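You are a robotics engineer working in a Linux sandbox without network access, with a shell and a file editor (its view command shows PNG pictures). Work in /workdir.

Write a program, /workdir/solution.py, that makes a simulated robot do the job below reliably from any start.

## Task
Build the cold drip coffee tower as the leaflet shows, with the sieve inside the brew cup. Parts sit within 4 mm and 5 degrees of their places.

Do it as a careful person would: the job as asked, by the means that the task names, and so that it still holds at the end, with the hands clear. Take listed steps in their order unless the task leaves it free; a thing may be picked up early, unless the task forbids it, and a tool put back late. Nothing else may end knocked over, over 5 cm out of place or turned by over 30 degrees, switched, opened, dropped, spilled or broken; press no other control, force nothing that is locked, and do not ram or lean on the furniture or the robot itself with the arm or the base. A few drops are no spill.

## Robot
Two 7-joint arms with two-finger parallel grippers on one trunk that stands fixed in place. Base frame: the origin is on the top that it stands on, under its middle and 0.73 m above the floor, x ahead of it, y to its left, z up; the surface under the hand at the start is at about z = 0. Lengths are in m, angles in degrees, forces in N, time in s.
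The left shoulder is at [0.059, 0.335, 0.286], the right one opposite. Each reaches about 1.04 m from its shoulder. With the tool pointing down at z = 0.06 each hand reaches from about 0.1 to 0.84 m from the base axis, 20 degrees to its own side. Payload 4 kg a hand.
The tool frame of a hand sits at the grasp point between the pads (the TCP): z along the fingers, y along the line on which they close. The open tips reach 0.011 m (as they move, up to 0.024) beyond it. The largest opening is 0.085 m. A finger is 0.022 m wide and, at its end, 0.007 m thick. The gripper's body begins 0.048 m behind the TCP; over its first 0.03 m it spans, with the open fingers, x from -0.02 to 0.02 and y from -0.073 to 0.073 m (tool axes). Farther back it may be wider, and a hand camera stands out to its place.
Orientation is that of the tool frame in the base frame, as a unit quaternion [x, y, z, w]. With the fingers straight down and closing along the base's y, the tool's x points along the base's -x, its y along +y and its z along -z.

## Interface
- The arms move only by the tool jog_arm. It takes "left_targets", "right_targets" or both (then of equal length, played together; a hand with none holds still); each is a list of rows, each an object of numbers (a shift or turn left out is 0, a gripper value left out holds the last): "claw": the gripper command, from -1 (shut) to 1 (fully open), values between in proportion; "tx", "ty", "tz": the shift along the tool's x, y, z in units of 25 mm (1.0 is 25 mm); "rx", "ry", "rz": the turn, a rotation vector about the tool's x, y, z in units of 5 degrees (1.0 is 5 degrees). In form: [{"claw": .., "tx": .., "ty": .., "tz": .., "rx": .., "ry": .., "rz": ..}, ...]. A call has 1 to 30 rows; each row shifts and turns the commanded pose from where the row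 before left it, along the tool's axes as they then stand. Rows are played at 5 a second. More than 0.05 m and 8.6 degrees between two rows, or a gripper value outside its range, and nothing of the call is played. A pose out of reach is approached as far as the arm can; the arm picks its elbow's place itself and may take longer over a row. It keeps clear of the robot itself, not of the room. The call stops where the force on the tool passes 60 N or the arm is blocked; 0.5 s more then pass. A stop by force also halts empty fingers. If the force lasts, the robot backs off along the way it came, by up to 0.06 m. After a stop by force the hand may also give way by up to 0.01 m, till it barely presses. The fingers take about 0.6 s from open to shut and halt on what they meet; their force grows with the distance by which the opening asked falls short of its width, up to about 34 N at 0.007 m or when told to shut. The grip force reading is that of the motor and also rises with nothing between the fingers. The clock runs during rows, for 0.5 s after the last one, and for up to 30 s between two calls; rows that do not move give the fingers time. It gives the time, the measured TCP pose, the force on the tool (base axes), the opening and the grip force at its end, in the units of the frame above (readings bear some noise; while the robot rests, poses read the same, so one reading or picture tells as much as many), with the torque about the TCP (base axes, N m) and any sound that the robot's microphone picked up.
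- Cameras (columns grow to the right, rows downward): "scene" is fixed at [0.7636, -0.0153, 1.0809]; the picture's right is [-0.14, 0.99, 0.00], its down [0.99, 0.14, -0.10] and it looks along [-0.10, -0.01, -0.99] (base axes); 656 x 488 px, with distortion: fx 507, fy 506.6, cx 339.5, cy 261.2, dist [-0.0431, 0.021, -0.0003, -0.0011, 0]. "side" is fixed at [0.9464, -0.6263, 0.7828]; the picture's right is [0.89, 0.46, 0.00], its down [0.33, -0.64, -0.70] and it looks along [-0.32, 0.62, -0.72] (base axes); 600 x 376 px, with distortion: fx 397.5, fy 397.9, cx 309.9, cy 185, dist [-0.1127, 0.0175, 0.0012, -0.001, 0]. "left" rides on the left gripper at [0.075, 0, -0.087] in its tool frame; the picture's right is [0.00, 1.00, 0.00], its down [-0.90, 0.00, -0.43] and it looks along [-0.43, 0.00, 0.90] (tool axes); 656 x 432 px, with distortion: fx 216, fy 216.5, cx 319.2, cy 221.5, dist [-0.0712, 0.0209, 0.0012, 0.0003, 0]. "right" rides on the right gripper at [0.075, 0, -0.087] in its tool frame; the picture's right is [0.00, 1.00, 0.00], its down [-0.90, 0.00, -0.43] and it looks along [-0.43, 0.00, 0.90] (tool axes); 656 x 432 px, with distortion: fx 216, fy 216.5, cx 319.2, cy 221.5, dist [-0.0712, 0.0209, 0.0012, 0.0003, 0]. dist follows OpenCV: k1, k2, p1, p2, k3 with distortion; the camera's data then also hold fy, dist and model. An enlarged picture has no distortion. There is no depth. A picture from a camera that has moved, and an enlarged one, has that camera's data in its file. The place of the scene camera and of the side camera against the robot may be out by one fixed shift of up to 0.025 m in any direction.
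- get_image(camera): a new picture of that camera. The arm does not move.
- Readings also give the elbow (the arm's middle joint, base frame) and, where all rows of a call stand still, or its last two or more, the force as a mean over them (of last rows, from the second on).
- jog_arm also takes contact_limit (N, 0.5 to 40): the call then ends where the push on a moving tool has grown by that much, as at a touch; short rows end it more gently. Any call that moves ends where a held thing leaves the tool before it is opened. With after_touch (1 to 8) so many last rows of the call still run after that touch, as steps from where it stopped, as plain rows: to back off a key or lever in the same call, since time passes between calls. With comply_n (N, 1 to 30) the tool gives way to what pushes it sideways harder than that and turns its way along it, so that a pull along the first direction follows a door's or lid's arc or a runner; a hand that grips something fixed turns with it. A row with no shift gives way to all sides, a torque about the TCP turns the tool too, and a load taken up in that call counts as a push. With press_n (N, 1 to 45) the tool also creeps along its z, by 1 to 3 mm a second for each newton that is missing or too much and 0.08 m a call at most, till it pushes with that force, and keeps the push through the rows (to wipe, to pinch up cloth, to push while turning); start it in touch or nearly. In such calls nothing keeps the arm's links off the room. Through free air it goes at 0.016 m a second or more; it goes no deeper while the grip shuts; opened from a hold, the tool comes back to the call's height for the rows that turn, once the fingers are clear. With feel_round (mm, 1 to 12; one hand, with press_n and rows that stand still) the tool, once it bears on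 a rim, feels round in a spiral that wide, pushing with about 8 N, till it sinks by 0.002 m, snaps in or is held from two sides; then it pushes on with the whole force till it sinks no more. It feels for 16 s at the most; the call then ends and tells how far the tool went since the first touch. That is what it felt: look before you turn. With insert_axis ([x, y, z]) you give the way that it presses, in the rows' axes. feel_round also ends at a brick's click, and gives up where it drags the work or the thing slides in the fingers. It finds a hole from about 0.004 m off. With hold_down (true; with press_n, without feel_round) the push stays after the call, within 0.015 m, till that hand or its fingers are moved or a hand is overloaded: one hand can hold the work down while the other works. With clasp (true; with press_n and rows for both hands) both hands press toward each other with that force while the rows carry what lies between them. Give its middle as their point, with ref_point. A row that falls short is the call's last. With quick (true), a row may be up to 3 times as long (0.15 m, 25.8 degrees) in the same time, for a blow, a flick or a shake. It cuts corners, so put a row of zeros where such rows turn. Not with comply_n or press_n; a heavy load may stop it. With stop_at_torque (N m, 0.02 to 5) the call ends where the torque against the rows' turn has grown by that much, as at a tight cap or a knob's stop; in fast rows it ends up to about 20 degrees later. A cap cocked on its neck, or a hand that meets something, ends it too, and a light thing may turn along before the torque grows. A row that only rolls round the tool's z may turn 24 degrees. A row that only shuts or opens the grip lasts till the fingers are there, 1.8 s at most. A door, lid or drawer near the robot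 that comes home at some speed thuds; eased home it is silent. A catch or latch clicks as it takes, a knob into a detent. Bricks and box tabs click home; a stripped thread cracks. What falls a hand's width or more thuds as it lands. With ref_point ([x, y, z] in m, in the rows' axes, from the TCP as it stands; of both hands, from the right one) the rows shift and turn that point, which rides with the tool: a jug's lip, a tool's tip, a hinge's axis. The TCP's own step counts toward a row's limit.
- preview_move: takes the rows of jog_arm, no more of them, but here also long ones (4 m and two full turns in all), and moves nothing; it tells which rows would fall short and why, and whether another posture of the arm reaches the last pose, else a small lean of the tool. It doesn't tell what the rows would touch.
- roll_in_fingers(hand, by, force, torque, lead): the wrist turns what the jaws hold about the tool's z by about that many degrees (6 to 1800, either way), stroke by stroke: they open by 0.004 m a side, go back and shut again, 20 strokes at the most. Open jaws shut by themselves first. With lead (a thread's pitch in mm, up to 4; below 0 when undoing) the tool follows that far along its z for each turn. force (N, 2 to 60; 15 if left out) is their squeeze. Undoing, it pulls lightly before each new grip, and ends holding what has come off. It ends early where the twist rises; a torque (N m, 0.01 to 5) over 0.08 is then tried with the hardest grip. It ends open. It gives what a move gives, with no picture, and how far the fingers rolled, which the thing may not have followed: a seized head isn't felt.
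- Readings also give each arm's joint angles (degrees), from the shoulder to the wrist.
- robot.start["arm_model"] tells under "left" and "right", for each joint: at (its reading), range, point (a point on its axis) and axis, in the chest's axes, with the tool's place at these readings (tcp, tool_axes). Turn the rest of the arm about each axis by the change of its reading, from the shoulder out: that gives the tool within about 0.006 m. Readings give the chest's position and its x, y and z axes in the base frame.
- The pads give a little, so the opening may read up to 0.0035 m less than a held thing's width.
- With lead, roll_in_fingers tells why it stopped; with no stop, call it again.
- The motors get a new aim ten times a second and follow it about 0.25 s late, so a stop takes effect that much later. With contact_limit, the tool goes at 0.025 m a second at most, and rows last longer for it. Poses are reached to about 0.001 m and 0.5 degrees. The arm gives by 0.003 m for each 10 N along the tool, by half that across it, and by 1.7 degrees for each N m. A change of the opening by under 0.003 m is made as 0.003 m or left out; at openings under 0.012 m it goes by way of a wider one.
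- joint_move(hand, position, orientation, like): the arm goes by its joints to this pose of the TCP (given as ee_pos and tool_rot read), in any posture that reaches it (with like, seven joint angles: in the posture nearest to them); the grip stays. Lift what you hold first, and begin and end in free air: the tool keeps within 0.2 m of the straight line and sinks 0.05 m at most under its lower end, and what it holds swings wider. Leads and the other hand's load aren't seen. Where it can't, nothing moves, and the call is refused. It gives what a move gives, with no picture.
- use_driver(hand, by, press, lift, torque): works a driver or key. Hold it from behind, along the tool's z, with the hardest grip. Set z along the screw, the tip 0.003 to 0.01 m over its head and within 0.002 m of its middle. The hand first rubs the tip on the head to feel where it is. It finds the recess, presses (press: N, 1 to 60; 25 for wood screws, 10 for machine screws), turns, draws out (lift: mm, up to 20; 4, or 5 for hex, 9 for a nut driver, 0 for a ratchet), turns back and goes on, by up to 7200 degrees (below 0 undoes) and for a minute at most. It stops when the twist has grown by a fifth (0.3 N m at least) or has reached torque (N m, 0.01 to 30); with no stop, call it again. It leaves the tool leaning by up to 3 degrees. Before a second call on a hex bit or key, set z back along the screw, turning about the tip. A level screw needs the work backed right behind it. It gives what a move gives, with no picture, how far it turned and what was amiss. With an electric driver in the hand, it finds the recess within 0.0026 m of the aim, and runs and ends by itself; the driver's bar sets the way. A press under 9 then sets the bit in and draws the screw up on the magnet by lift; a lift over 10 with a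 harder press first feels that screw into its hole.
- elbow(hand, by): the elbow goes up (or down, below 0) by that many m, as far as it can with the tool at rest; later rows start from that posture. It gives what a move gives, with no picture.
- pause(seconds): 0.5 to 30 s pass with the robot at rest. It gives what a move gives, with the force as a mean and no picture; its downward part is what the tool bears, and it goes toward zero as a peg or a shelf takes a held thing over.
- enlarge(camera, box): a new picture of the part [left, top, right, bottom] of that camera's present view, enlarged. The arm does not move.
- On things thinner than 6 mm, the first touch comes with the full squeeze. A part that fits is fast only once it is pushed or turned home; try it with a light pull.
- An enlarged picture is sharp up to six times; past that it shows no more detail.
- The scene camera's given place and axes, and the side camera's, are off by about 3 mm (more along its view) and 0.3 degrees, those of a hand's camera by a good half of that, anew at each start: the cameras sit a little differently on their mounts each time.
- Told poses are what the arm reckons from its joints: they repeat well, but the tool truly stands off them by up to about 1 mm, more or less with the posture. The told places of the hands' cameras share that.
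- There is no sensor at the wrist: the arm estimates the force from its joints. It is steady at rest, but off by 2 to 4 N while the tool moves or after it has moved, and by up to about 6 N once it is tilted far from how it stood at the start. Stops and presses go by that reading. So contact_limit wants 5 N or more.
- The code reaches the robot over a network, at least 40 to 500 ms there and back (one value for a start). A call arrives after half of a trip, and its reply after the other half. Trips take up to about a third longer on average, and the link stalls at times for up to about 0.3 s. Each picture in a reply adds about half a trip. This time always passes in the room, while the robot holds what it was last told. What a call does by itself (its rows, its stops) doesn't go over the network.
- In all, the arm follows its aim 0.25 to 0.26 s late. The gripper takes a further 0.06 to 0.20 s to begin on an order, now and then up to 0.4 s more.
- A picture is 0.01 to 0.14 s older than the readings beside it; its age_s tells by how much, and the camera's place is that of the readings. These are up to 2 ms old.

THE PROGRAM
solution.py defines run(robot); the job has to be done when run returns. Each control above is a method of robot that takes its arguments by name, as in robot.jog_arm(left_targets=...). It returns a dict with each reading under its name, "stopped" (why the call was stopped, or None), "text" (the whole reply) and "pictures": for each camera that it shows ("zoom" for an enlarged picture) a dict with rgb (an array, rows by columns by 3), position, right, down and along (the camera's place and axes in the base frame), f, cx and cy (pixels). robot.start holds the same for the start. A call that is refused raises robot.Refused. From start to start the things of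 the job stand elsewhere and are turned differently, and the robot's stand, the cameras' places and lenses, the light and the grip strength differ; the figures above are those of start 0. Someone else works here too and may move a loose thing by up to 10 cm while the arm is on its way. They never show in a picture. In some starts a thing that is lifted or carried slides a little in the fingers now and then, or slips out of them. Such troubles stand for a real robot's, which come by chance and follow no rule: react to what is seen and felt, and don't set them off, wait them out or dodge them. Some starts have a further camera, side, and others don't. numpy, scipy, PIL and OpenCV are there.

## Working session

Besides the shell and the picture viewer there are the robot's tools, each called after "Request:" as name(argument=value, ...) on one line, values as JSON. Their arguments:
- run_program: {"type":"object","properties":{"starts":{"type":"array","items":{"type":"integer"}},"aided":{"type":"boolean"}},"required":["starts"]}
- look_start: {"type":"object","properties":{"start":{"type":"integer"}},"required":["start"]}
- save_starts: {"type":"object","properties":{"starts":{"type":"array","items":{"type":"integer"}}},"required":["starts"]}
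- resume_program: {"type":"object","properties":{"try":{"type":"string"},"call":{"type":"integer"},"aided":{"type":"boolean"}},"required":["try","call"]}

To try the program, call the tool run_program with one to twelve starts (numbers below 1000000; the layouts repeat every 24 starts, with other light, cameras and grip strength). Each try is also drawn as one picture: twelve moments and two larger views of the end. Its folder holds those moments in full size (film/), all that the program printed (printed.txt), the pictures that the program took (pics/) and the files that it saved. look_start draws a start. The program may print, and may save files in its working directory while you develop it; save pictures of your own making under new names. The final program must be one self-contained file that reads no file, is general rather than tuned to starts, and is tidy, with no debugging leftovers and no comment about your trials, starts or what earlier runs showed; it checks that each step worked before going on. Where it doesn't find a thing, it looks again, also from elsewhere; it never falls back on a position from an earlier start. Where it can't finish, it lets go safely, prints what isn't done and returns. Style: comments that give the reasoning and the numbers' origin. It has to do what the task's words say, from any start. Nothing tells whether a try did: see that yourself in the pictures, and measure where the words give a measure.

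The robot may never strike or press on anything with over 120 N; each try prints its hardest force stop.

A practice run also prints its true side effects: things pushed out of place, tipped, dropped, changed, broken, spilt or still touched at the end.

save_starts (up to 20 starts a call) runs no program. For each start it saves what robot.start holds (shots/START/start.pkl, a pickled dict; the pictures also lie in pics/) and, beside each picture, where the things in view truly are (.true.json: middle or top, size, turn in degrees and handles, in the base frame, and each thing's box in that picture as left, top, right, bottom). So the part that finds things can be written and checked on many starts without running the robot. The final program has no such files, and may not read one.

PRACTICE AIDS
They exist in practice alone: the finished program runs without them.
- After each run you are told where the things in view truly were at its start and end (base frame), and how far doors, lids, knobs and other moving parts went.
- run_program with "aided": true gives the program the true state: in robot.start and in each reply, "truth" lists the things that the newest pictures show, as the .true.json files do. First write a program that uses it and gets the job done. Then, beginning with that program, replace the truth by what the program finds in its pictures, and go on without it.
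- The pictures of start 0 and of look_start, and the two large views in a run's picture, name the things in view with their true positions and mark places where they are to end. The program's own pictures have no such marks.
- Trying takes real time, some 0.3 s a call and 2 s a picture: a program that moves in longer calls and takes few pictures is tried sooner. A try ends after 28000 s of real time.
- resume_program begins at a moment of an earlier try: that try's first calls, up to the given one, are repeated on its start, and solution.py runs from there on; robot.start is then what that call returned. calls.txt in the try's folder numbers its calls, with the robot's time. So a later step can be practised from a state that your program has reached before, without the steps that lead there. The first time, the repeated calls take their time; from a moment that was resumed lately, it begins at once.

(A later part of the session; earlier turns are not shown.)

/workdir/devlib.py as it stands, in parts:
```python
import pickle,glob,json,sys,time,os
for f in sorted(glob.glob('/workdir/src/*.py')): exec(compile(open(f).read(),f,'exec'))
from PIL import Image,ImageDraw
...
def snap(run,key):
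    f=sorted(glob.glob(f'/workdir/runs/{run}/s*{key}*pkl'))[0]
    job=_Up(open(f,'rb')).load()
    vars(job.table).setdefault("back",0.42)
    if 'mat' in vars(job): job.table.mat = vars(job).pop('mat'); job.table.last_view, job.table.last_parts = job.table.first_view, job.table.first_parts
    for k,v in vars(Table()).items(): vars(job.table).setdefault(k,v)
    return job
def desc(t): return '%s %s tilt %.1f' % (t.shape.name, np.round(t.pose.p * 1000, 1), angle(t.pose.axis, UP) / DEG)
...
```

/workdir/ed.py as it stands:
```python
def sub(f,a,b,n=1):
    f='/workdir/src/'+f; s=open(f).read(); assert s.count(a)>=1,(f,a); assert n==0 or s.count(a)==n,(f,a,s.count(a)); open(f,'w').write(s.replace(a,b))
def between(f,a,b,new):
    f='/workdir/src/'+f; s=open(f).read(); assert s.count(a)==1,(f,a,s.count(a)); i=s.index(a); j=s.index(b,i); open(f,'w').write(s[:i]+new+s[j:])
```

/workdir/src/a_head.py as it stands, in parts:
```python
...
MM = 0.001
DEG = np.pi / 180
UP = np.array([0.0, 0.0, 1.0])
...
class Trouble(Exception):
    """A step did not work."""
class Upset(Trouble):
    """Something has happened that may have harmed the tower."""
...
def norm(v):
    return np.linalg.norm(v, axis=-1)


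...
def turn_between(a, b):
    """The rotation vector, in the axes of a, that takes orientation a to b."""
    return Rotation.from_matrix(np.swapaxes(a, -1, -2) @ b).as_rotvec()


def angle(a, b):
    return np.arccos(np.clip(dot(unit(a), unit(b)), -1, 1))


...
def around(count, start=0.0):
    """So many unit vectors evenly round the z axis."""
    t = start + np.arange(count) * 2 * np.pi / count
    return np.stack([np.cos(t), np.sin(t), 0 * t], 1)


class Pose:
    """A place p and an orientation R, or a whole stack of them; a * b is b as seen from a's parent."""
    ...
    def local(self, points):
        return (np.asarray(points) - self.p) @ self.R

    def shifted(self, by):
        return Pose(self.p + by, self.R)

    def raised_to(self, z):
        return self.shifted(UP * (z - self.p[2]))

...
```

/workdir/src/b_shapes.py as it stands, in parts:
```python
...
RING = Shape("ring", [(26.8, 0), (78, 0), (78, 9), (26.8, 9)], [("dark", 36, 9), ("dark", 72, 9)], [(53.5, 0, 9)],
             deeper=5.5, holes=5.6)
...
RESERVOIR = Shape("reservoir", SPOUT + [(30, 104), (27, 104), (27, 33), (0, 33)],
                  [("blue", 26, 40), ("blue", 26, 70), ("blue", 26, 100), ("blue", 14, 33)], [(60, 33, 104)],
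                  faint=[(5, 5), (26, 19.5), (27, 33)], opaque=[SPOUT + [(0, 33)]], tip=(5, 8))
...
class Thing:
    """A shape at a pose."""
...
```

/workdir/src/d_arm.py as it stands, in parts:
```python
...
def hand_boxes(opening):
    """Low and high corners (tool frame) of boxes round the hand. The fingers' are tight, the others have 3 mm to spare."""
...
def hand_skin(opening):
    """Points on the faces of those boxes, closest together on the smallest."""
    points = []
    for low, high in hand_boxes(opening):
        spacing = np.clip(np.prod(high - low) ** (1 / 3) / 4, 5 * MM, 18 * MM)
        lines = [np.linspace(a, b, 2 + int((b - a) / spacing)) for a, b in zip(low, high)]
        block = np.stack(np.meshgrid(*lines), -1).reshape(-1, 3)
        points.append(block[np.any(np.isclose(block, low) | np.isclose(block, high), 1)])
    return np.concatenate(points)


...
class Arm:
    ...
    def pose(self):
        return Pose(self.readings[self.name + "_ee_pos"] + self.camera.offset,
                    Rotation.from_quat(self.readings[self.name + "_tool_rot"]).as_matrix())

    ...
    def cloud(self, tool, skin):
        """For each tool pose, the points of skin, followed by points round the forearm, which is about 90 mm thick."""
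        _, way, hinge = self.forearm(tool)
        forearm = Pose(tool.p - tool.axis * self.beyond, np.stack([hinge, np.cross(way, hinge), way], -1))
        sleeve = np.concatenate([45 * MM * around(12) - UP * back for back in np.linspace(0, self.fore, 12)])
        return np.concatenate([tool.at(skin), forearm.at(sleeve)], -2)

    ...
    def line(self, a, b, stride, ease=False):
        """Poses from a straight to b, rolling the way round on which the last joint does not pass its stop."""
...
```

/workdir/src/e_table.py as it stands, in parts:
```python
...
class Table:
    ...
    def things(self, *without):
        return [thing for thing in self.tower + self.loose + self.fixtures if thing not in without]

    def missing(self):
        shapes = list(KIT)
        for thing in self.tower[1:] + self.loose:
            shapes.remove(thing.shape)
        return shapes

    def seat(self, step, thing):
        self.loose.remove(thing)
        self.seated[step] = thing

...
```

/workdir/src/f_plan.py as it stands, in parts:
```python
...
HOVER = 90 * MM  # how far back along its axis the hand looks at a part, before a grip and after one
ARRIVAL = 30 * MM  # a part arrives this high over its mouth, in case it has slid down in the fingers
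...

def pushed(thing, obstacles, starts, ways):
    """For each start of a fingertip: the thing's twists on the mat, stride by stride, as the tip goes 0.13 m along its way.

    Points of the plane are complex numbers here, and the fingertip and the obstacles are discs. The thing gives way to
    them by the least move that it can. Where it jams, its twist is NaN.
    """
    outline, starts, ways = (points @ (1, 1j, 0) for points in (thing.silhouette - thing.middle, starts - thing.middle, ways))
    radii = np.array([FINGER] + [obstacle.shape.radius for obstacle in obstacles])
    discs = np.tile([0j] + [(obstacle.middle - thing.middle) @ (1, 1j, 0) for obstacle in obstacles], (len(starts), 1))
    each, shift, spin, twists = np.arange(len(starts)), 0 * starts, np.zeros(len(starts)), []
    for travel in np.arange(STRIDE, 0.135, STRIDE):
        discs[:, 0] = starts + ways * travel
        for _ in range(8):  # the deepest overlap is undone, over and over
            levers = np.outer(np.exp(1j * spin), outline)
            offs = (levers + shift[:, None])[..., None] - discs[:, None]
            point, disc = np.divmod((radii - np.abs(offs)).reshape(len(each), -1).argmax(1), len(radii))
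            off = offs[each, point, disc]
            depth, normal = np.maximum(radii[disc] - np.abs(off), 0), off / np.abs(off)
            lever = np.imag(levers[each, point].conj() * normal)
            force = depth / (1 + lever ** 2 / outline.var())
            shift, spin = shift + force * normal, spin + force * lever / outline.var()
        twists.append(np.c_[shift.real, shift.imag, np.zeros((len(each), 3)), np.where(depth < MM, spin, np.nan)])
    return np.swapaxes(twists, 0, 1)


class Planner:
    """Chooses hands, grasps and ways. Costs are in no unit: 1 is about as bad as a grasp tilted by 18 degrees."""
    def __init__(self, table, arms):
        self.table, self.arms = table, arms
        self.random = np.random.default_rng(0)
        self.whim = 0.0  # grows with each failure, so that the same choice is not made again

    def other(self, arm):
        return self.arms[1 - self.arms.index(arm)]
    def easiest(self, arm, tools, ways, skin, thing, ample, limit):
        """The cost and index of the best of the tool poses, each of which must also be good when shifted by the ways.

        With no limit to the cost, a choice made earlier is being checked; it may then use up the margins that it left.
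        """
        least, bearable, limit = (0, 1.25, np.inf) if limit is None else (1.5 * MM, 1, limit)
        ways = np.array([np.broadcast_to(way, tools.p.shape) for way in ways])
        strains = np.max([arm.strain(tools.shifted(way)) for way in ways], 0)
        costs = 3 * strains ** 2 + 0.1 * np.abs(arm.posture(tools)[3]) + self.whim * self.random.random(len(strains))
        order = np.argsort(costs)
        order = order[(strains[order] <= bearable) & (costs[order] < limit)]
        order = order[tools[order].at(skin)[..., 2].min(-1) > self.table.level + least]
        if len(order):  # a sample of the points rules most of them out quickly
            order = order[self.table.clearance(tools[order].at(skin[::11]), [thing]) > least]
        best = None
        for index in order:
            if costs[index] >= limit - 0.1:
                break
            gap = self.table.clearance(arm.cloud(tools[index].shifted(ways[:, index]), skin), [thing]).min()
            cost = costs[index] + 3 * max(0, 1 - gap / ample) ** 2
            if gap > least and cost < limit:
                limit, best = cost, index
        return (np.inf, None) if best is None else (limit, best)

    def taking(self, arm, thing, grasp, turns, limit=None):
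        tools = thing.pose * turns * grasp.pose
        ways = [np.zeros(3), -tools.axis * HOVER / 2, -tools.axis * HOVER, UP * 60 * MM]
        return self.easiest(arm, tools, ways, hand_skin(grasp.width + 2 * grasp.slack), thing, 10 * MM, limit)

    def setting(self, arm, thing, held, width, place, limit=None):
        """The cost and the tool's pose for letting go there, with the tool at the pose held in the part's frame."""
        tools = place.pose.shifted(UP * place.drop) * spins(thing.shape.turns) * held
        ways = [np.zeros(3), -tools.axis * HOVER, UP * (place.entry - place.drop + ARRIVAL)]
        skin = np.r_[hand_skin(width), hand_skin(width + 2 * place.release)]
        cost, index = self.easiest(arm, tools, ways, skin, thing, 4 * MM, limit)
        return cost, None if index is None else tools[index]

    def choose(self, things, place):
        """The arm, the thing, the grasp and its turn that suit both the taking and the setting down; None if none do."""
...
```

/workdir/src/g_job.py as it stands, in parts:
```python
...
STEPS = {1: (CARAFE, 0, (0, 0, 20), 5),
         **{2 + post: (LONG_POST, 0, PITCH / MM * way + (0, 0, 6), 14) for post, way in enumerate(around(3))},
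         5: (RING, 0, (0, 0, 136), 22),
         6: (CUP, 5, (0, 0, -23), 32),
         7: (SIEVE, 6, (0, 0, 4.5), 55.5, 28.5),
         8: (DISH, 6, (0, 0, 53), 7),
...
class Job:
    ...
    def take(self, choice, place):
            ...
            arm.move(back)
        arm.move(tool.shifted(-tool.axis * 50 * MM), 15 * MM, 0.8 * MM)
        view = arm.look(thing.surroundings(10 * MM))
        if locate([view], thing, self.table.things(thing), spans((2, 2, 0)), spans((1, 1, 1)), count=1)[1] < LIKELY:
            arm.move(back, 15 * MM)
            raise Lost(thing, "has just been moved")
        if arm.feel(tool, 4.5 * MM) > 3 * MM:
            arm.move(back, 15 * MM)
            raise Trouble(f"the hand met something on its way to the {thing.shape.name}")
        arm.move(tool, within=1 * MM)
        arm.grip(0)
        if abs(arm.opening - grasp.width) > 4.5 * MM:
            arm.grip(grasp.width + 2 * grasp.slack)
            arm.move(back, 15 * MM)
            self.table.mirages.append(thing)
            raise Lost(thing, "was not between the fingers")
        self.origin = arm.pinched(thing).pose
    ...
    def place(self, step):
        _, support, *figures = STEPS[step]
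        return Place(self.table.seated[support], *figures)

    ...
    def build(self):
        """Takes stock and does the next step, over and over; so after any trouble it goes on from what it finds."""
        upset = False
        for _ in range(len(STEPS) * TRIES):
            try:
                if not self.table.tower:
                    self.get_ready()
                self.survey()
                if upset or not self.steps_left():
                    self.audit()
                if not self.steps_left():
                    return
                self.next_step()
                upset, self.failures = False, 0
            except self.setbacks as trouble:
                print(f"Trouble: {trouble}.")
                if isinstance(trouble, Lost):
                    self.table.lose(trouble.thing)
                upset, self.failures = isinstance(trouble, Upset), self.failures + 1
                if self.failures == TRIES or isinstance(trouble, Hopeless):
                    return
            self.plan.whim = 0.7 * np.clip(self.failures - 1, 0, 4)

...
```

```bash
cd /workdir && cp -r src old/src_056b && cat > t78.py <<'E'
# plans every step of every layout offline; prints the choices and the exact depth of any thing in the hand's boxes
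import sys
SRC=sys.argv[1]
s=open('/workdir/devlib.py').read().replace("'/workdir/src/*.py'",repr(SRC+'/*.py')); exec(s)
RUNS='048_start264 055_start265 055_start266 037_start243 048_start268 055_start269 037_start246 037_start247 023_start80 037_start249 055_start274 048_start275 023_start36 029_start133 030_start134 055_start279 052_start304 048_start281 054_start306 055_start283 054_start308 032_start141 032_start142 037_start263'.split()
def depth(T,tool,opening,without):
    b=hand_boxes(round(opening,3)); out=-1
    for t in T.things(without):
        if norm(t.middle-tool.p)>0.45: continue
        q=tool.local(t.skin)[:,None]; d=np.maximum(b[:,0]-q,q-b[:,1])
        out=max(out,-(norm(np.maximum(d,0))+np.minimum(d.max(-1),0)).min())
    return out*1000
for k in map(int,sys.argv[2:]) if sys.argv[2:] else range(24):
    job=snap(RUNS[k],'ready'); T=job.table; job.plan=Planner(T,job.arms); line=[]; t0=time.time()
    for a in job.arms: a.load=None
    for r in T.loose:
        if r.shape is RING: r.pose=r.pose.raised_to(T.level+10*MM)
    if not any(t.shape is RESERVOIR and t.upright for t in T.loose):
        T.loose=[t for t in T.loose if t.shape is not RESERVOIR]+[Thing(RESERVOIR,T.stand.pose.shifted(UP*MM))]
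    for step in STEPS:
        shape=STEPS[step][0]; place=job.place(step); things=[t for t in T.loose if t.shape is shape]
        c=job.plan.choose(things,place)
        if not c: line.append(f'{step}:NONE'); thing=things[0]
        else:
            arm,thing,g,spin=c; tool=(thing.pose*spin*g.pose)[0]
            d1=max(depth(T,tool.shifted(-tool.axis*b*MM),g.width+2*g.slack,thing) for b in range(0,91,5))
            d1=max(d1,max(depth(T,tool.shifted(UP*b*MM),g.width,thing) for b in range(0,36,5)))
            _,st=job.plan.setting(arm,thing,g.pose,g.width,place)
            d2=max(depth(T,st.shifted(-st.axis*b*MM),g.width+2*place.release,thing) for b in range(0,91,5))
            tilt=angle(g.pose.axis,-UP)/DEG
            line.append(f'{step}:{arm.name[0]}{tilt:.0f}/{g.cost:.1f}'+(f' TAKE{d1:+.1f}' if d1>-1 else '')+(f' SET{d2:+.1f}' if d2>-1 else ''))
        thing.pose=place.pose; T.seat(step,thing)
    print(k,' '.join(line),'%.0fs'%(time.time()-t0),flush=True)
E
cat > e1.py <<'E'
from ed import *
sub('d_arm.py','''    """Points on the faces of those boxes, closest together on the smallest."""''','''    """Points on the faces of those boxes, closest together on the smallest. No ring fits between two rows of them."""''')
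sub('d_arm.py','5 * MM, 18 * MM)','5 * MM, RING.height + MM)')
sub('d_arm.py','''        sleeve = np.concatenate([45 * MM * around(12) - UP * back for back in np.linspace(0, self.fore, 12)])
''','''        sleeve = 45 * MM * np.tile(around(12), (24, 1)) - np.outer(np.linspace(0, self.fore, 12 * 24), UP)  # a spiral
''')
E
python e1.py && (python t78.py /workdir/old/src_056b > t78_old.txt 2>&1 & python t78.py /workdir/src > t78_new.txt 2>&1; wait); cat t78_old.txt; echo; cat t78_new.txt
```

```text
0 1:r0/0.1 2:r0/0.2 3:r8/0.7 4:r8/0.7 5:r0/0.0 6:r0/0.9 7:r0/0.1 8:l0/1.6 9:l15/0.9 10:l8/0.7 11:l0/0.2 12:l0/0.0 13:l15/0.9 14:l22/3.4 15:l30/3.3 20s
1 1:r0/0.1 2:r8/0.7 3:r15/0.9 4:r0/0.2 5:l0/0.0 6:r8/1.6 7:l15/1.8 8:l15/2.3 9:l8/0.7 10:l0/0.2 11:l0/0.2 12:r0/0.1 13:l8/0.7 14:l8/2.4 15:l15/3.4 17s
2 1:r0/0.1 2:r0/0.2 3:r8/0.7 4:r8/0.7 5:r0/0.0 6:r0/0.9 7:r0/0.1 8:l0/1.6 9:l15/0.9 10:l8/0.7 11:l0/0.2 12:l0/0.0 13:l15/0.9 14:l22/3.4 15:l30/3.3 17s
3 1:r0/0.1 2:r0/0.2 3:r8/0.7 4:r8/0.7 5:l0/0.0 6:r0/0.9 7:r15/1.8 8:l0/1.6 9:l15/0.9 10:l8/0.7 11:l0/0.2 12:r0/0.0 13:l15/0.9 14:l22/3.4 15:l30/3.3 18s
4 1:r0/0.1 2:r8/0.7 3:r15/0.9 4:r0/0.2 5:l0/0.0 6:r8/1.6 7:r8/1.2 8:l0/1.6 9:l8/0.7 10:l0/0.2 11:l0/0.2 12:r0/0.1 13:l8/0.7 14:r22/3.4 15:l15/3.4 17s
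5 1:r0/0.1 2:r8/0.7 3:r15/0.9 4:r8/0.7 5:l0/0.0 6:r8/1.6 7:r15/1.8 8:l0/1.6 9:l8/0.7 10:l0/0.2 11:l0/0.2 12:r0/0.1 13:l8/0.7 14:l8/2.4 15:l15/3.4 15s
6 1:r0/0.1 2:r0/0.2 3:r8/0.7 4:r8/0.7 5:r0/0.0 6:r0/0.9 7:r8/1.2 8:l0/1.6 9:l15/0.9 10:l8/0.7 11:l0/0.2 12:l0/0.0 13:l22/1.1 TAKE+1.8 14:l22/3.4 15:l30/3.3 20s
7 1:r0/0.1 2:r8/0.7 3:r15/0.9 4:r8/0.7 5:l0/0.0 6:r8/1.6 7:l0/0.1 8:l15/2.3 9:l8/0.7 10:l0/0.2 11:l0/0.2 12:r0/0.1 13:l8/0.7 14:r30/4.0 15:l15/3.4 18s
Traceback (most recent call last):
  File "/workdir/t78.py", line 21, in <module>
    shape=STEPS[step][0]; place=job.place(step); things=[t for t in T.loose if t.shape is shape]
                                ~~~~~~~~~^^^^^^
  File "/workdir/old/src_056b/g_job.py", line 571, in place
    return Place(self.table.seated[support], *figures)
                 ~~~~~~~~~~~~~~~~~^^^^^^^^^
KeyError: 0

0 1:r0/0.1 2:r0/0.2 3:r8/0.7 4:r8/0.7 5:r0/0.0 6:r0/0.9 7:r0/0.1 8:l0/1.6 9:l15/0.9 10:l8/0.7 11:l0/0.2 12:l0/0.0 13:l15/0.9 14:l22/3.4 15:l30/3.3 22s
1 1:r0/0.1 2:r8/0.7 3:r15/0.9 4:r0/0.2 5:l0/0.0 6:r8/1.6 7:l15/1.8 8:l15/2.3 9:l8/0.7 10:l0/0.2 11:l0/0.2 12:r0/0.1 13:l8/0.7 14:l8/2.4 15:l15/3.4 18s
2 1:r0/0.1 2:r0/0.2 3:r8/0.7 4:r8/0.7 5:r0/0.0 6:r0/0.9 7:r0/0.1 8:l0/1.6 9:l15/0.9 10:l8/0.7 11:l0/0.2 12:l0/0.0 13:l15/0.9 14:l22/3.4 15:l30/3.3 18s
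3 1:r0/0.1 2:r0/0.2 3:r8/0.7 4:r8/0.7 5:l0/0.0 6:r0/0.9 7:r15/1.8 8:l0/1.6 9:l15/0.9 10:l8/0.7 11:l0/0.2 12:r0/0.0 13:l15/0.9 14:l22/3.4 15:l30/3.3 20s
4 1:r0/0.1 2:r8/0.7 3:r15/0.9 4:r0/0.2 5:l0/0.0 6:r8/1.6 7:r8/1.2 8:l0/1.6 9:l8/0.7 10:l0/0.2 11:l0/0.2 12:r0/0.1 13:l8/0.7 14:r22/3.4 15:l15/3.4 19s
5 1:r0/0.1 2:r8/0.7 3:r15/0.9 4:r8/0.7 5:l0/0.0 6:r8/1.6 7:r15/1.8 8:l0/1.6 9:l8/0.7 10:l0/0.2 11:l0/0.2 12:r0/0.1 13:l15/0.9 14:l8/2.4 15:l15/3.4 18s
6 1:r0/0.1 2:r0/0.2 3:r8/0.7 4:r8/0.7 5:r0/0.0 6:r0/0.9 7:r8/1.2 8:l0/1.6 9:l15/0.9 10:l8/0.7 11:l0/0.2 12:l0/0.0 13:l22/1.1 TAKE+1.8 14:l22/3.4 15:l30/3.3 20s
7 1:r0/0.1 2:r8/0.7 3:r15/0.9 4:r8/0.7 5:l0/0.0 6:r8/1.6 7:l0/0.1 8:l15/2.3 9:l8/0.7 10:l0/0.2 11:l0/0.2 12:r0/0.1 13:l8/0.7 14:r30/4.0 15:l15/3.4 17s
Traceback (most recent call last):
  File "/workdir/t78.py", line 21, in <module>
    shape=STEPS[step][0]; place=job.place(step); things=[t for t in T.loose if t.shape is shape]
                                ~~~~~~~~~^^^^^^
  File "/workdir/src/g_job.py", line 571, in place
    return Place(self.table.seated[support], *figures)
                 ~~~~~~~~~~~~~~~~~^^^^^^^^^
KeyError: 0
```

```bash
cd /workdir && python - <<'E'
s=open('t78.py').read()
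s=s.replace("job.plan=Planner(T,job.arms);","job.plan=Planner(T,job.arms); T.seated=T.seated or dict(enumerate(vars(T).pop('tower')));")
s=s.replace("""out=max(out,-(norm(np.maximum(d,0))+np.minimum(d.max(-1),0)).min())""","""e=-(norm(np.maximum(d,0))+np.minimum(d.max(-1),0))
        if e.max()>0 and os.environ.get('V'): print('   ',desc(t),'box',np.unravel_index(e.argmax(),e.shape)[1],'%.1f'%(e.max()*1000),(tool.p*1000).round(),(q[np.unravel_index(e.argmax(),e.shape)[0],0]*1000).round())
        out=max(out,e.max())""")
open('t78.py','w').write(s)
E
(python t78.py /workdir/old/src_056b $(seq 8 23) > t78_old.txt 2>&1 & python t78.py /workdir/src $(seq 8 23) > t78_new.txt 2>&1; wait); cat t78_old.txt; echo; cat t78_new.txt; V=1 python t78.py /workdir/src 6
```

```text
8 1:r0/0.1 2:r8/0.7 3:r8/0.7 4:r8/0.7 5:r0/0.0 6:r0/0.9 7:r8/1.2 8:l0/1.6 9:l15/0.9 10:l8/0.7 11:l0/0.2 12:l0/0.0 13:l15/0.9 14:l22/3.4 15:l30/3.3 19s
9 1:r0/0.1 2:r0/0.2 3:r8/0.7 4:r8/0.7 5:r0/0.0 6:r0/0.9 7:r0/0.1 8:l0/1.6 9:l15/0.9 10:l8/0.7 11:l0/0.2 12:l0/0.0 13:l22/1.1 14:r30/4.0 15:l30/3.3 17s
10 1:r0/0.1 2:r0/0.2 3:r8/0.7 4:r0/0.2 5:r0/0.0 6:r8/1.6 7:r15/1.8 8:l22/3.0 9:l15/0.9 10:l8/0.7 11:l0/0.2 12:l0/0.0 13:l15/0.9 14:l22/3.4 15:l30/3.3 18s
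11 1:r0/0.1 2:r8/0.7 3:r15/0.9 4:r0/0.2 5:l0/0.0 6:r8/1.6 7:r8/1.2 8:l0/1.6 9:l8/0.7 10:l0/0.2 11:l0/0.2 12:r0/0.1 13:l8/0.7 14:l8/2.4 15:l15/3.4 13s
12 1:r0/0.1 2:r0/0.2 3:r0/0.2 4:r8/0.7 5:r0/0.0 6:r0/0.9 7:r0/0.1 8:l15/2.3 9:l15/0.9 10:l8/0.7 11:l8/0.7 12:l0/0.1 13:l15/0.9 14:l22/3.4 15:l30/3.3 19s
13 1:r0/0.1 2:r8/0.7 3:r15/0.9 4:r0/0.2 5:l0/0.0 6:r8/1.6 7:r8/1.2 8:l8/2.1 9:l8/0.7 10:l0/0.2 11:l0/0.2 12:r0/0.1 13:l8/0.7 14:l8/2.4 15:l15/3.4 13s
14 1:r0/0.1 2:r8/0.7 3:r15/0.9 4:r8/0.7 5:l0/0.0 6:r8/1.6 7:l15/1.8 8:l0/1.6 9:l8/0.7 10:l0/0.2 11:l0/0.2 12:r0/0.1 13:l8/0.7 14:l8/2.4 15:l15/3.4 13s
15 1:r0/0.1 2:r0/0.2 3:r8/0.7 4:r0/0.2 5:l0/0.0 6:r0/0.9 7:r15/1.8 8:l0/1.6 9:l8/0.7 10:l0/0.2 11:l0/0.2 12:r0/0.0 13:l8/0.7 14:l8/2.4 15:l30/3.3 14s
Traceback (most recent call last):
  File "/workdir/t78.py", line 24, in <module>
    c=job.plan.choose(things,place)
  File "/workdir/old/src_056b/f_plan.py", line 146, in choose
    turns = spins(things[0].shape.turns)
                  ~~~~~~^^^
IndexError: list index out of range

8 1:r0/0.1 2:r8/0.7 3:r8/0.7 4:r8/0.7 5:r0/0.0 6:r0/0.9 7:r8/1.2 8:l0/1.6 9:l15/0.9 10:l8/0.7 11:l0/0.2 12:l0/0.0 13:l15/0.9 14:l22/3.4 15:l30/3.3 21s
9 1:r0/0.1 2:r0/0.2 3:r8/0.7 4:r8/0.7 5:r0/0.0 6:r0/0.9 7:r0/0.1 8:l0/1.6 9:l15/0.9 10:l8/0.7 11:l0/0.2 12:l0/0.0 13:l22/1.1 14:r30/4.0 15:l30/3.3 19s
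10 1:r0/0.1 2:r0/0.2 3:r8/0.7 4:r0/0.2 5:r0/0.0 6:r8/1.6 7:r15/1.8 8:l22/3.0 9:l15/0.9 10:l8/0.7 11:l0/0.2 12:l0/0.0 13:l15/0.9 14:l22/3.4 15:l30/3.3 18s
11 1:r0/0.1 2:r8/0.7 3:r15/0.9 4:r0/0.2 5:l0/0.0 6:r8/1.6 7:r8/1.2 8:l0/1.6 9:l8/0.7 10:l0/0.2 11:l0/0.2 12:r0/0.1 13:l8/0.7 14:l8/2.4 15:l15/3.4 14s
12 1:r0/0.1 2:r0/0.2 3:r0/0.2 4:r8/0.7 5:r0/0.0 6:r0/0.9 7:r0/0.1 8:l15/2.3 9:l15/0.9 10:l8/0.7 11:l8/0.7 12:l0/0.1 13:l15/0.9 14:l22/3.4 15:l30/3.3 20s
13 1:r0/0.1 2:r8/0.7 3:r15/0.9 4:r0/0.2 5:l0/0.0 6:r8/1.6 7:r8/1.2 8:l8/2.1 9:l8/0.7 10:l0/0.2 11:l0/0.2 12:r0/0.1 13:l8/0.7 14:l8/2.4 15:l15/3.4 13s
14 1:r0/0.1 2:r8/0.7 3:r15/0.9 4:r8/0.7 5:l0/0.0 6:r8/1.6 7:l15/1.8 8:l0/1.6 9:l8/0.7 10:l0/0.2 11:l0/0.2 12:r0/0.1 13:l8/0.7 14:l8/2.4 15:l15/3.4 15s
15 1:r0/0.1 2:r0/0.2 3:r8/0.7 4:r0/0.2 5:l0/0.0 6:r0/0.9 7:r15/1.8 8:l0/1.6 9:l8/0.7 10:l0/0.2 11:l0/0.2 12:r0/0.0 13:l8/0.7 14:l8/2.4 15:l30/3.3 15s
Traceback (most recent call last):
  File "/workdir/t78.py", line 24, in <module>
    c=job.plan.choose(things,place)
  File "/workdir/src/f_plan.py", line 146, in choose
    turns = spins(things[0].shape.turns)
                  ~~~~~~^^^
IndexError: list index out of range
    ring [549.4 -24.6 237.5] tilt 0.0 box 10 0.0 [484. 100. 119.] [ 97. -30. -89.]
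    ring [549.4 -24.6 237.5] tilt 0.0 box 10 0.1 [484. 100. 124.] [ 95. -30. -84.]
    ring [549.4 -24.6 237.5] tilt 0.0 box 10 1.7 [484. 100. 129.] [ 95. -22. -79.]
    ring [549.4 -24.6 237.5] tilt 0.0 box 10 1.8 [484. 100. 134.] [ 95. -22. -78.]
6 1:r0/0.1 2:r0/0.2 3:r8/0.7 4:r8/0.7 5:r0/0.0 6:r0/0.9 7:r8/1.2 8:l0/1.6 9:l15/0.9 10:l8/0.7 11:l0/0.2 12:l0/0.0 13:l22/1.1 TAKE+1.8 14:l22/3.4 15:l30/3.3 21s
```

```bash
cd /workdir && cat > e1.py <<'E'
from ed import *
sub('f_plan.py','''def pushed(thing, obstacles''','''def stages(*ways):
    """No shift, and each of these shifts by quarters, so that a corner of the hand does not sweep past a ring unnoticed."""
    return [np.zeros(3)] + [way * share for way in ways for share in (0.25, 0.5, 0.75, 1)]


def pushed(thing, obstacles''')
sub('f_plan.py','''        ways = [np.zeros(3), -tools.axis * HOVER / 2, -tools.axis * HOVER, UP * 60 * MM]
''','''        ways = stages(-tools.axis * HOVER, UP * 60 * MM)
''')
sub('f_plan.py','''        ways = [np.zeros(3), -tools.axis * HOVER, UP * (place.entry - place.drop + ARRIVAL)]
''','''        ways = stages(-tools.axis * HOVER, UP * (place.entry - place.drop + ARRIVAL))
''')
sub('f_plan.py','''        self.whim = 0.0  # grows with each failure, so that the same choice is not made again
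''','''        self.whim = 0.0  # grows with each failure, so that the same choice is not made again
        self.barred = []  # poses of the tool on the way to which the hand has met something, in the present step
''')
sub('f_plan.py','''        order = np.argsort(costs)
        order = order[(strains''','''        for pose in self.barred:
            costs[(norm(tools.p - pose.p) < 20 * MM) & (norm(turn_between(pose.R, tools.R)) < 25 * DEG)] = np.inf
        order = np.argsort(costs)
        order = order[(strains''')
sub('g_job.py','''            raise Trouble(f"the hand met something on its way''','''            self.plan.barred.append(tool)
            raise Upset(f"the hand met something on its way''')
sub('g_job.py','''                upset, self.failures = False, 0
''','''                upset, self.failures, self.plan.barred = False, 0, []
''')
E
python e1.py && python - <<'E'
s=open('/workdir/t78.py').read()
s=s.replace("    for step in STEPS:","    for s_ in T.missing(): T.loose.append(Thing(s_,Pose((0.6,0.4,T.level)))); line.append('added '+s_.name)\n    for step in STEPS:")
open('/workdir/t78.py','w').write(s)
E
(python t78.py /workdir/old/src_056b $(seq 16 23) > t78_old.txt 2>&1 ; python t78.py /workdir/src $(seq 0 7) > t78_new0.txt 2>&1 ) & python t78.py /workdir/src $(seq 16 23) $(seq 8 15) > t78_new.txt 2>&1; wait; cat t78_old.txt; echo; cat t78_new.txt t78_new0.txt
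```

```text
16 added cup 1:r0/0.1 2:r0/0.2 3:r8/0.7 4:r0/0.2 5:r0/0.0 6:l0/0.9 7:r15/1.8 8:l0/1.6 9:l15/0.9 10:l8/0.7 11:l0/0.2 12:l0/0.0 13:l15/0.9 14:l22/3.4 15:l30/3.3 17s
17 1:r0/0.1 2:r0/0.2 3:r8/0.7 4:r8/0.7 5:r0/0.0 6:r8/1.6 7:r0/0.1 8:l0/1.6 9:l15/0.9 10:l8/0.7 11:l0/0.2 12:l0/0.0 13:l15/0.9 14:l30/4.0 15:l30/3.3 14s
18 1:r0/0.1 2:r0/0.2 3:r8/0.7 4:r8/0.7 5:r0/0.0 6:r0/0.9 7:r8/1.2 8:l15/2.3 9:l15/0.9 10:l8/0.7 11:l0/0.2 12:l0/0.0 13:l15/0.9 14:r30/4.0 15:l30/3.3 18s
19 1:r0/0.1 2:r0/0.2 3:r8/0.7 4:r8/0.7 5:r0/0.0 6:r0/0.9 7:r30/1.7 8:l0/1.6 9:l15/0.9 10:l8/0.7 11:l0/0.2 12:l0/0.0 13:l15/0.9 14:l22/3.4 15:l30/3.3 16s
20 1:r0/0.1 2:r8/0.7 3:r15/0.9 4:r0/0.2 5:l0/0.0 6:r8/1.6 7:r8/1.2 8:l8/2.1 9:l8/0.7 10:l0/0.2 11:l0/0.2 12:r0/0.1 13:l8/0.7 14:l8/2.4 15:l15/3.4 12s
21 1:r0/0.1 2:r0/0.2 3:r8/0.7 4:r8/0.7 5:r0/0.0 6:r0/0.9 7:r8/1.2 TAKE+13.1 8:l0/1.6 9:l15/0.9 10:l8/0.7 11:l0/0.2 12:l0/0.0 13:l15/0.9 14:l22/3.4 15:l30/3.3 15s
22 added long post 1:r0/0.1 2:r0/0.2 3:l0/0.2 4:r8/0.7 5:r0/0.0 6:r0/0.9 7:r30/1.7 8:l0/1.6 9:l15/0.9 10:l8/0.7 11:l0/0.2 12:l0/0.0 13:l15/0.9 14:l22/3.4 15:l30/3.3 18s
23 1:r0/0.1 2:r0/0.2 3:r8/0.7 4:r8/0.7 5:r0/0.0 6:r0/0.9 7:r0/0.1 8:l0/1.6 9:l15/0.9 10:l8/0.7 11:l0/0.2 12:l0/0.0 13:l15/0.9 14:l22/3.4 15:l30/3.3 15s

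16 added cup 1:r0/0.1 2:r0/0.2 3:r8/0.7 4:r0/0.2 5:r0/0.0 6:l0/0.9 7:r15/1.8 8:l0/1.6 9:l15/0.9 10:l8/0.7 11:l0/0.2 12:l0/0.0 13:l15/0.9 14:l22/3.4 15:l30/3.3 28s
17 1:r0/0.1 2:r0/0.2 3:r8/0.7 4:r8/0.7 5:r0/0.0 6:r8/1.6 7:r0/0.1 8:l0/1.6 9:l15/0.9 10:l8/0.7 11:l0/0.2 12:l0/0.0 13:l15/0.9 14:l30/4.0 15:l30/3.3 26s
18 1:r0/0.1 2:r0/0.2 3:r8/0.7 4:r8/0.7 5:r0/0.0 6:r0/0.9 7:r8/1.2 8:l15/2.3 9:l15/0.9 10:l8/0.7 11:l0/0.2 12:l0/0.0 13:l15/0.9 14:r30/4.0 15:l30/3.3 26s
19 1:r0/0.1 2:r0/0.2 3:r8/0.7 4:r8/0.7 5:r0/0.0 6:r0/0.9 7:r30/1.7 8:l0/1.6 9:l15/0.9 10:l8/0.7 11:l0/0.2 12:l0/0.0 13:l15/0.9 14:l22/3.4 15:l30/3.3 28s
20 1:r0/0.1 2:r8/0.7 3:r15/0.9 4:r0/0.2 5:l0/0.0 6:r8/1.6 7:r8/1.2 8:l8/2.1 9:l8/0.7 10:l0/0.2 11:l0/0.2 12:r0/0.1 13:l8/0.7 14:l8/2.4 15:l15/3.4 21s
21 1:r0/0.1 2:r0/0.2 3:r8/0.7 4:r8/0.7 5:r0/0.0 6:r0/0.9 7:r60/5.3 8:l0/1.6 9:l15/0.9 10:l8/0.7 11:l0/0.2 12:l0/0.0 13:l15/0.9 14:l22/3.4 15:l30/3.3 31s
22 added long post 1:r0/0.1 2:r0/0.2 3:l0/0.2 4:r8/0.7 5:r0/0.0 6:r0/0.9 7:r30/1.7 8:l0/1.6 9:l15/0.9 10:l8/0.7 11:l0/0.2 12:l0/0.0 13:l15/0.9 14:l22/3.4 15:l30/3.3 32s
23 1:r0/0.1 2:r0/0.2 3:r8/0.7 4:r8/0.7 5:r0/0.0 6:r0/0.9 7:r0/0.1 8:l0/1.6 9:l15/0.9 10:l8/0.7 11:l0/0.2 12:l0/0.0 13:l15/0.9 14:l22/3.4 15:l30/3.3 27s
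8 1:r0/0.1 2:r8/0.7 3:r8/0.7 4:r8/0.7 5:r0/0.0 6:r0/0.9 7:r15/1.8 8:l0/1.6 9:l15/0.9 10:l8/0.7 11:l0/0.2 12:l0/0.0 13:l15/0.9 14:l22/3.4 15:l30/3.3 28s
9 1:r0/0.1 2:r0/0.2 3:r8/0.7 4:r8/0.7 5:r0/0.0 6:r0/0.9 7:r0/0.1 8:l0/1.6 9:l15/0.9 10:l8/0.7 11:l0/0.2 12:l0/0.0 13:l22/1.1 14:r30/4.0 15:l30/3.3 28s
10 1:r0/0.1 2:r0/0.2 3:r8/0.7 4:r0/0.2 5:r0/0.0 6:r8/1.6 7:r15/1.8 8:l22/3.0 9:l15/0.9 10:l8/0.7 11:l0/0.2 12:l0/0.0 13:l15/0.9 14:l22/3.4 15:l30/3.3 26s
11 1:r0/0.1 2:r8/0.7 3:r15/0.9 4:r0/0.2 5:l0/0.0 6:r8/1.6 7:r8/1.2 8:l0/1.6 9:l8/0.7 10:l0/0.2 11:l0/0.2 12:r0/0.1 13:l8/0.7 14:l8/2.4 15:l15/3.4 20s
12 1:r0/0.1 2:r0/0.2 3:r0/0.2 4:r8/0.7 5:r0/0.0 6:r0/0.9 7:r0/0.1 8:l15/2.3 9:l15/0.9 10:l8/0.7 11:l8/0.7 12:l0/0.1 13:l15/0.9 14:l22/3.4 15:l30/3.3 30s
13 1:r0/0.1 2:r8/0.7 3:r15/0.9 4:r0/0.2 5:l0/0.0 6:r8/1.6 7:r8/1.2 8:l8/2.1 9:l8/0.7 10:l0/0.2 11:l0/0.2 12:r0/0.1 13:l8/0.7 14:l8/2.4 15:l15/3.4 19s
14 1:r0/0.1 2:r8/0.7 3:r15/0.9 4:r8/0.7 5:l0/0.0 6:r8/1.6 7:l15/1.8 8:l0/1.6 9:l8/0.7 10:l0/0.2 11:l0/0.2 12:r0/0.1 13:l8/0.7 14:l8/2.4 15:l15/3.4 21s
15 1:r0/0.1 2:r0/0.2 3:r8/0.7 4:r0/0.2 5:l0/0.0 6:r0/0.9 7:r15/1.8 8:l0/1.6 9:l8/0.7 10:l0/0.2 11:l0/0.2 12:r0/0.0 13:l8/0.7 14:l8/2.4 15:l30/3.3 24s
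0 1:r0/0.1 2:r0/0.2 3:r8/0.7 4:r8/0.7 5:r0/0.0 6:r0/0.9 7:r0/0.1 8:l0/1.6 9:l15/0.9 10:l8/0.7 11:l0/0.2 12:l0/0.0 13:l15/0.9 14:l22/3.4 15:l30/3.3 30s
1 1:r0/0.1 2:r8/0.7 3:r15/0.9 4:r0/0.2 5:l0/0.0 6:r8/1.6 7:l15/1.8 8:l15/2.3 9:l8/0.7 10:l0/0.2 11:l0/0.2 12:r0/0.1 13:l8/0.7 14:l8/2.4 15:l15/3.4 25s
2 1:r0/0.1 2:r0/0.2 3:r8/0.7 4:r8/0.7 5:r0/0.0 6:r0/0.9 7:r0/0.1 8:l0/1.6 9:l15/0.9 10:l8/0.7 11:l0/0.2 12:l0/0.0 13:l15/0.9 14:l22/3.4 15:l30/3.3 26s
3 1:r0/0.1 2:r0/0.2 3:r8/0.7 4:r8/0.7 5:l0/0.0 6:r0/0.9 7:r15/1.8 8:l0/1.6 9:l15/0.9 10:l8/0.7 11:l0/0.2 12:r0/0.0 13:l15/0.9 14:l22/3.4 15:l30/3.3 27s
4 1:r0/0.1 2:r8/0.7 3:r15/0.9 4:r0/0.2 5:l0/0.0 6:r15/1.9 7:r8/1.2 8:l0/1.6 9:l8/0.7 10:l0/0.2 11:l0/0.2 12:r0/0.1 13:l8/0.7 14:r22/3.4 15:l15/3.4 25s
5 1:r0/0.1 2:r8/0.7 3:r15/0.9 4:r8/0.7 5:l0/0.0 6:r15/1.9 7:r15/1.8 8:l0/1.6 9:l8/0.7 10:l0/0.2 11:l0/0.2 12:r0/0.1 13:l8/0.7 14:l8/2.4 15:l15/3.4 22s
6 1:r0/0.1 2:r0/0.2 3:r8/0.7 4:r8/0.7 5:r0/0.0 6:r0/0.9 7:r8/1.2 8:l0/1.6 9:l15/0.9 10:l8/0.7 11:l0/0.2 12:l0/0.0 13:l30/1.2 14:l22/3.4 15:l30/3.3 29s
7 1:r0/0.1 2:r8/0.7 3:r15/0.9 4:r8/0.7 5:l0/0.0 6:r8/1.6 7:l0/0.1 8:l15/2.3 9:l8/0.7 10:l0/0.2 11:l0/0.2 12:r0/0.1 13:l8/0.7 14:r30/4.0 15:l15/3.4 24s
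```

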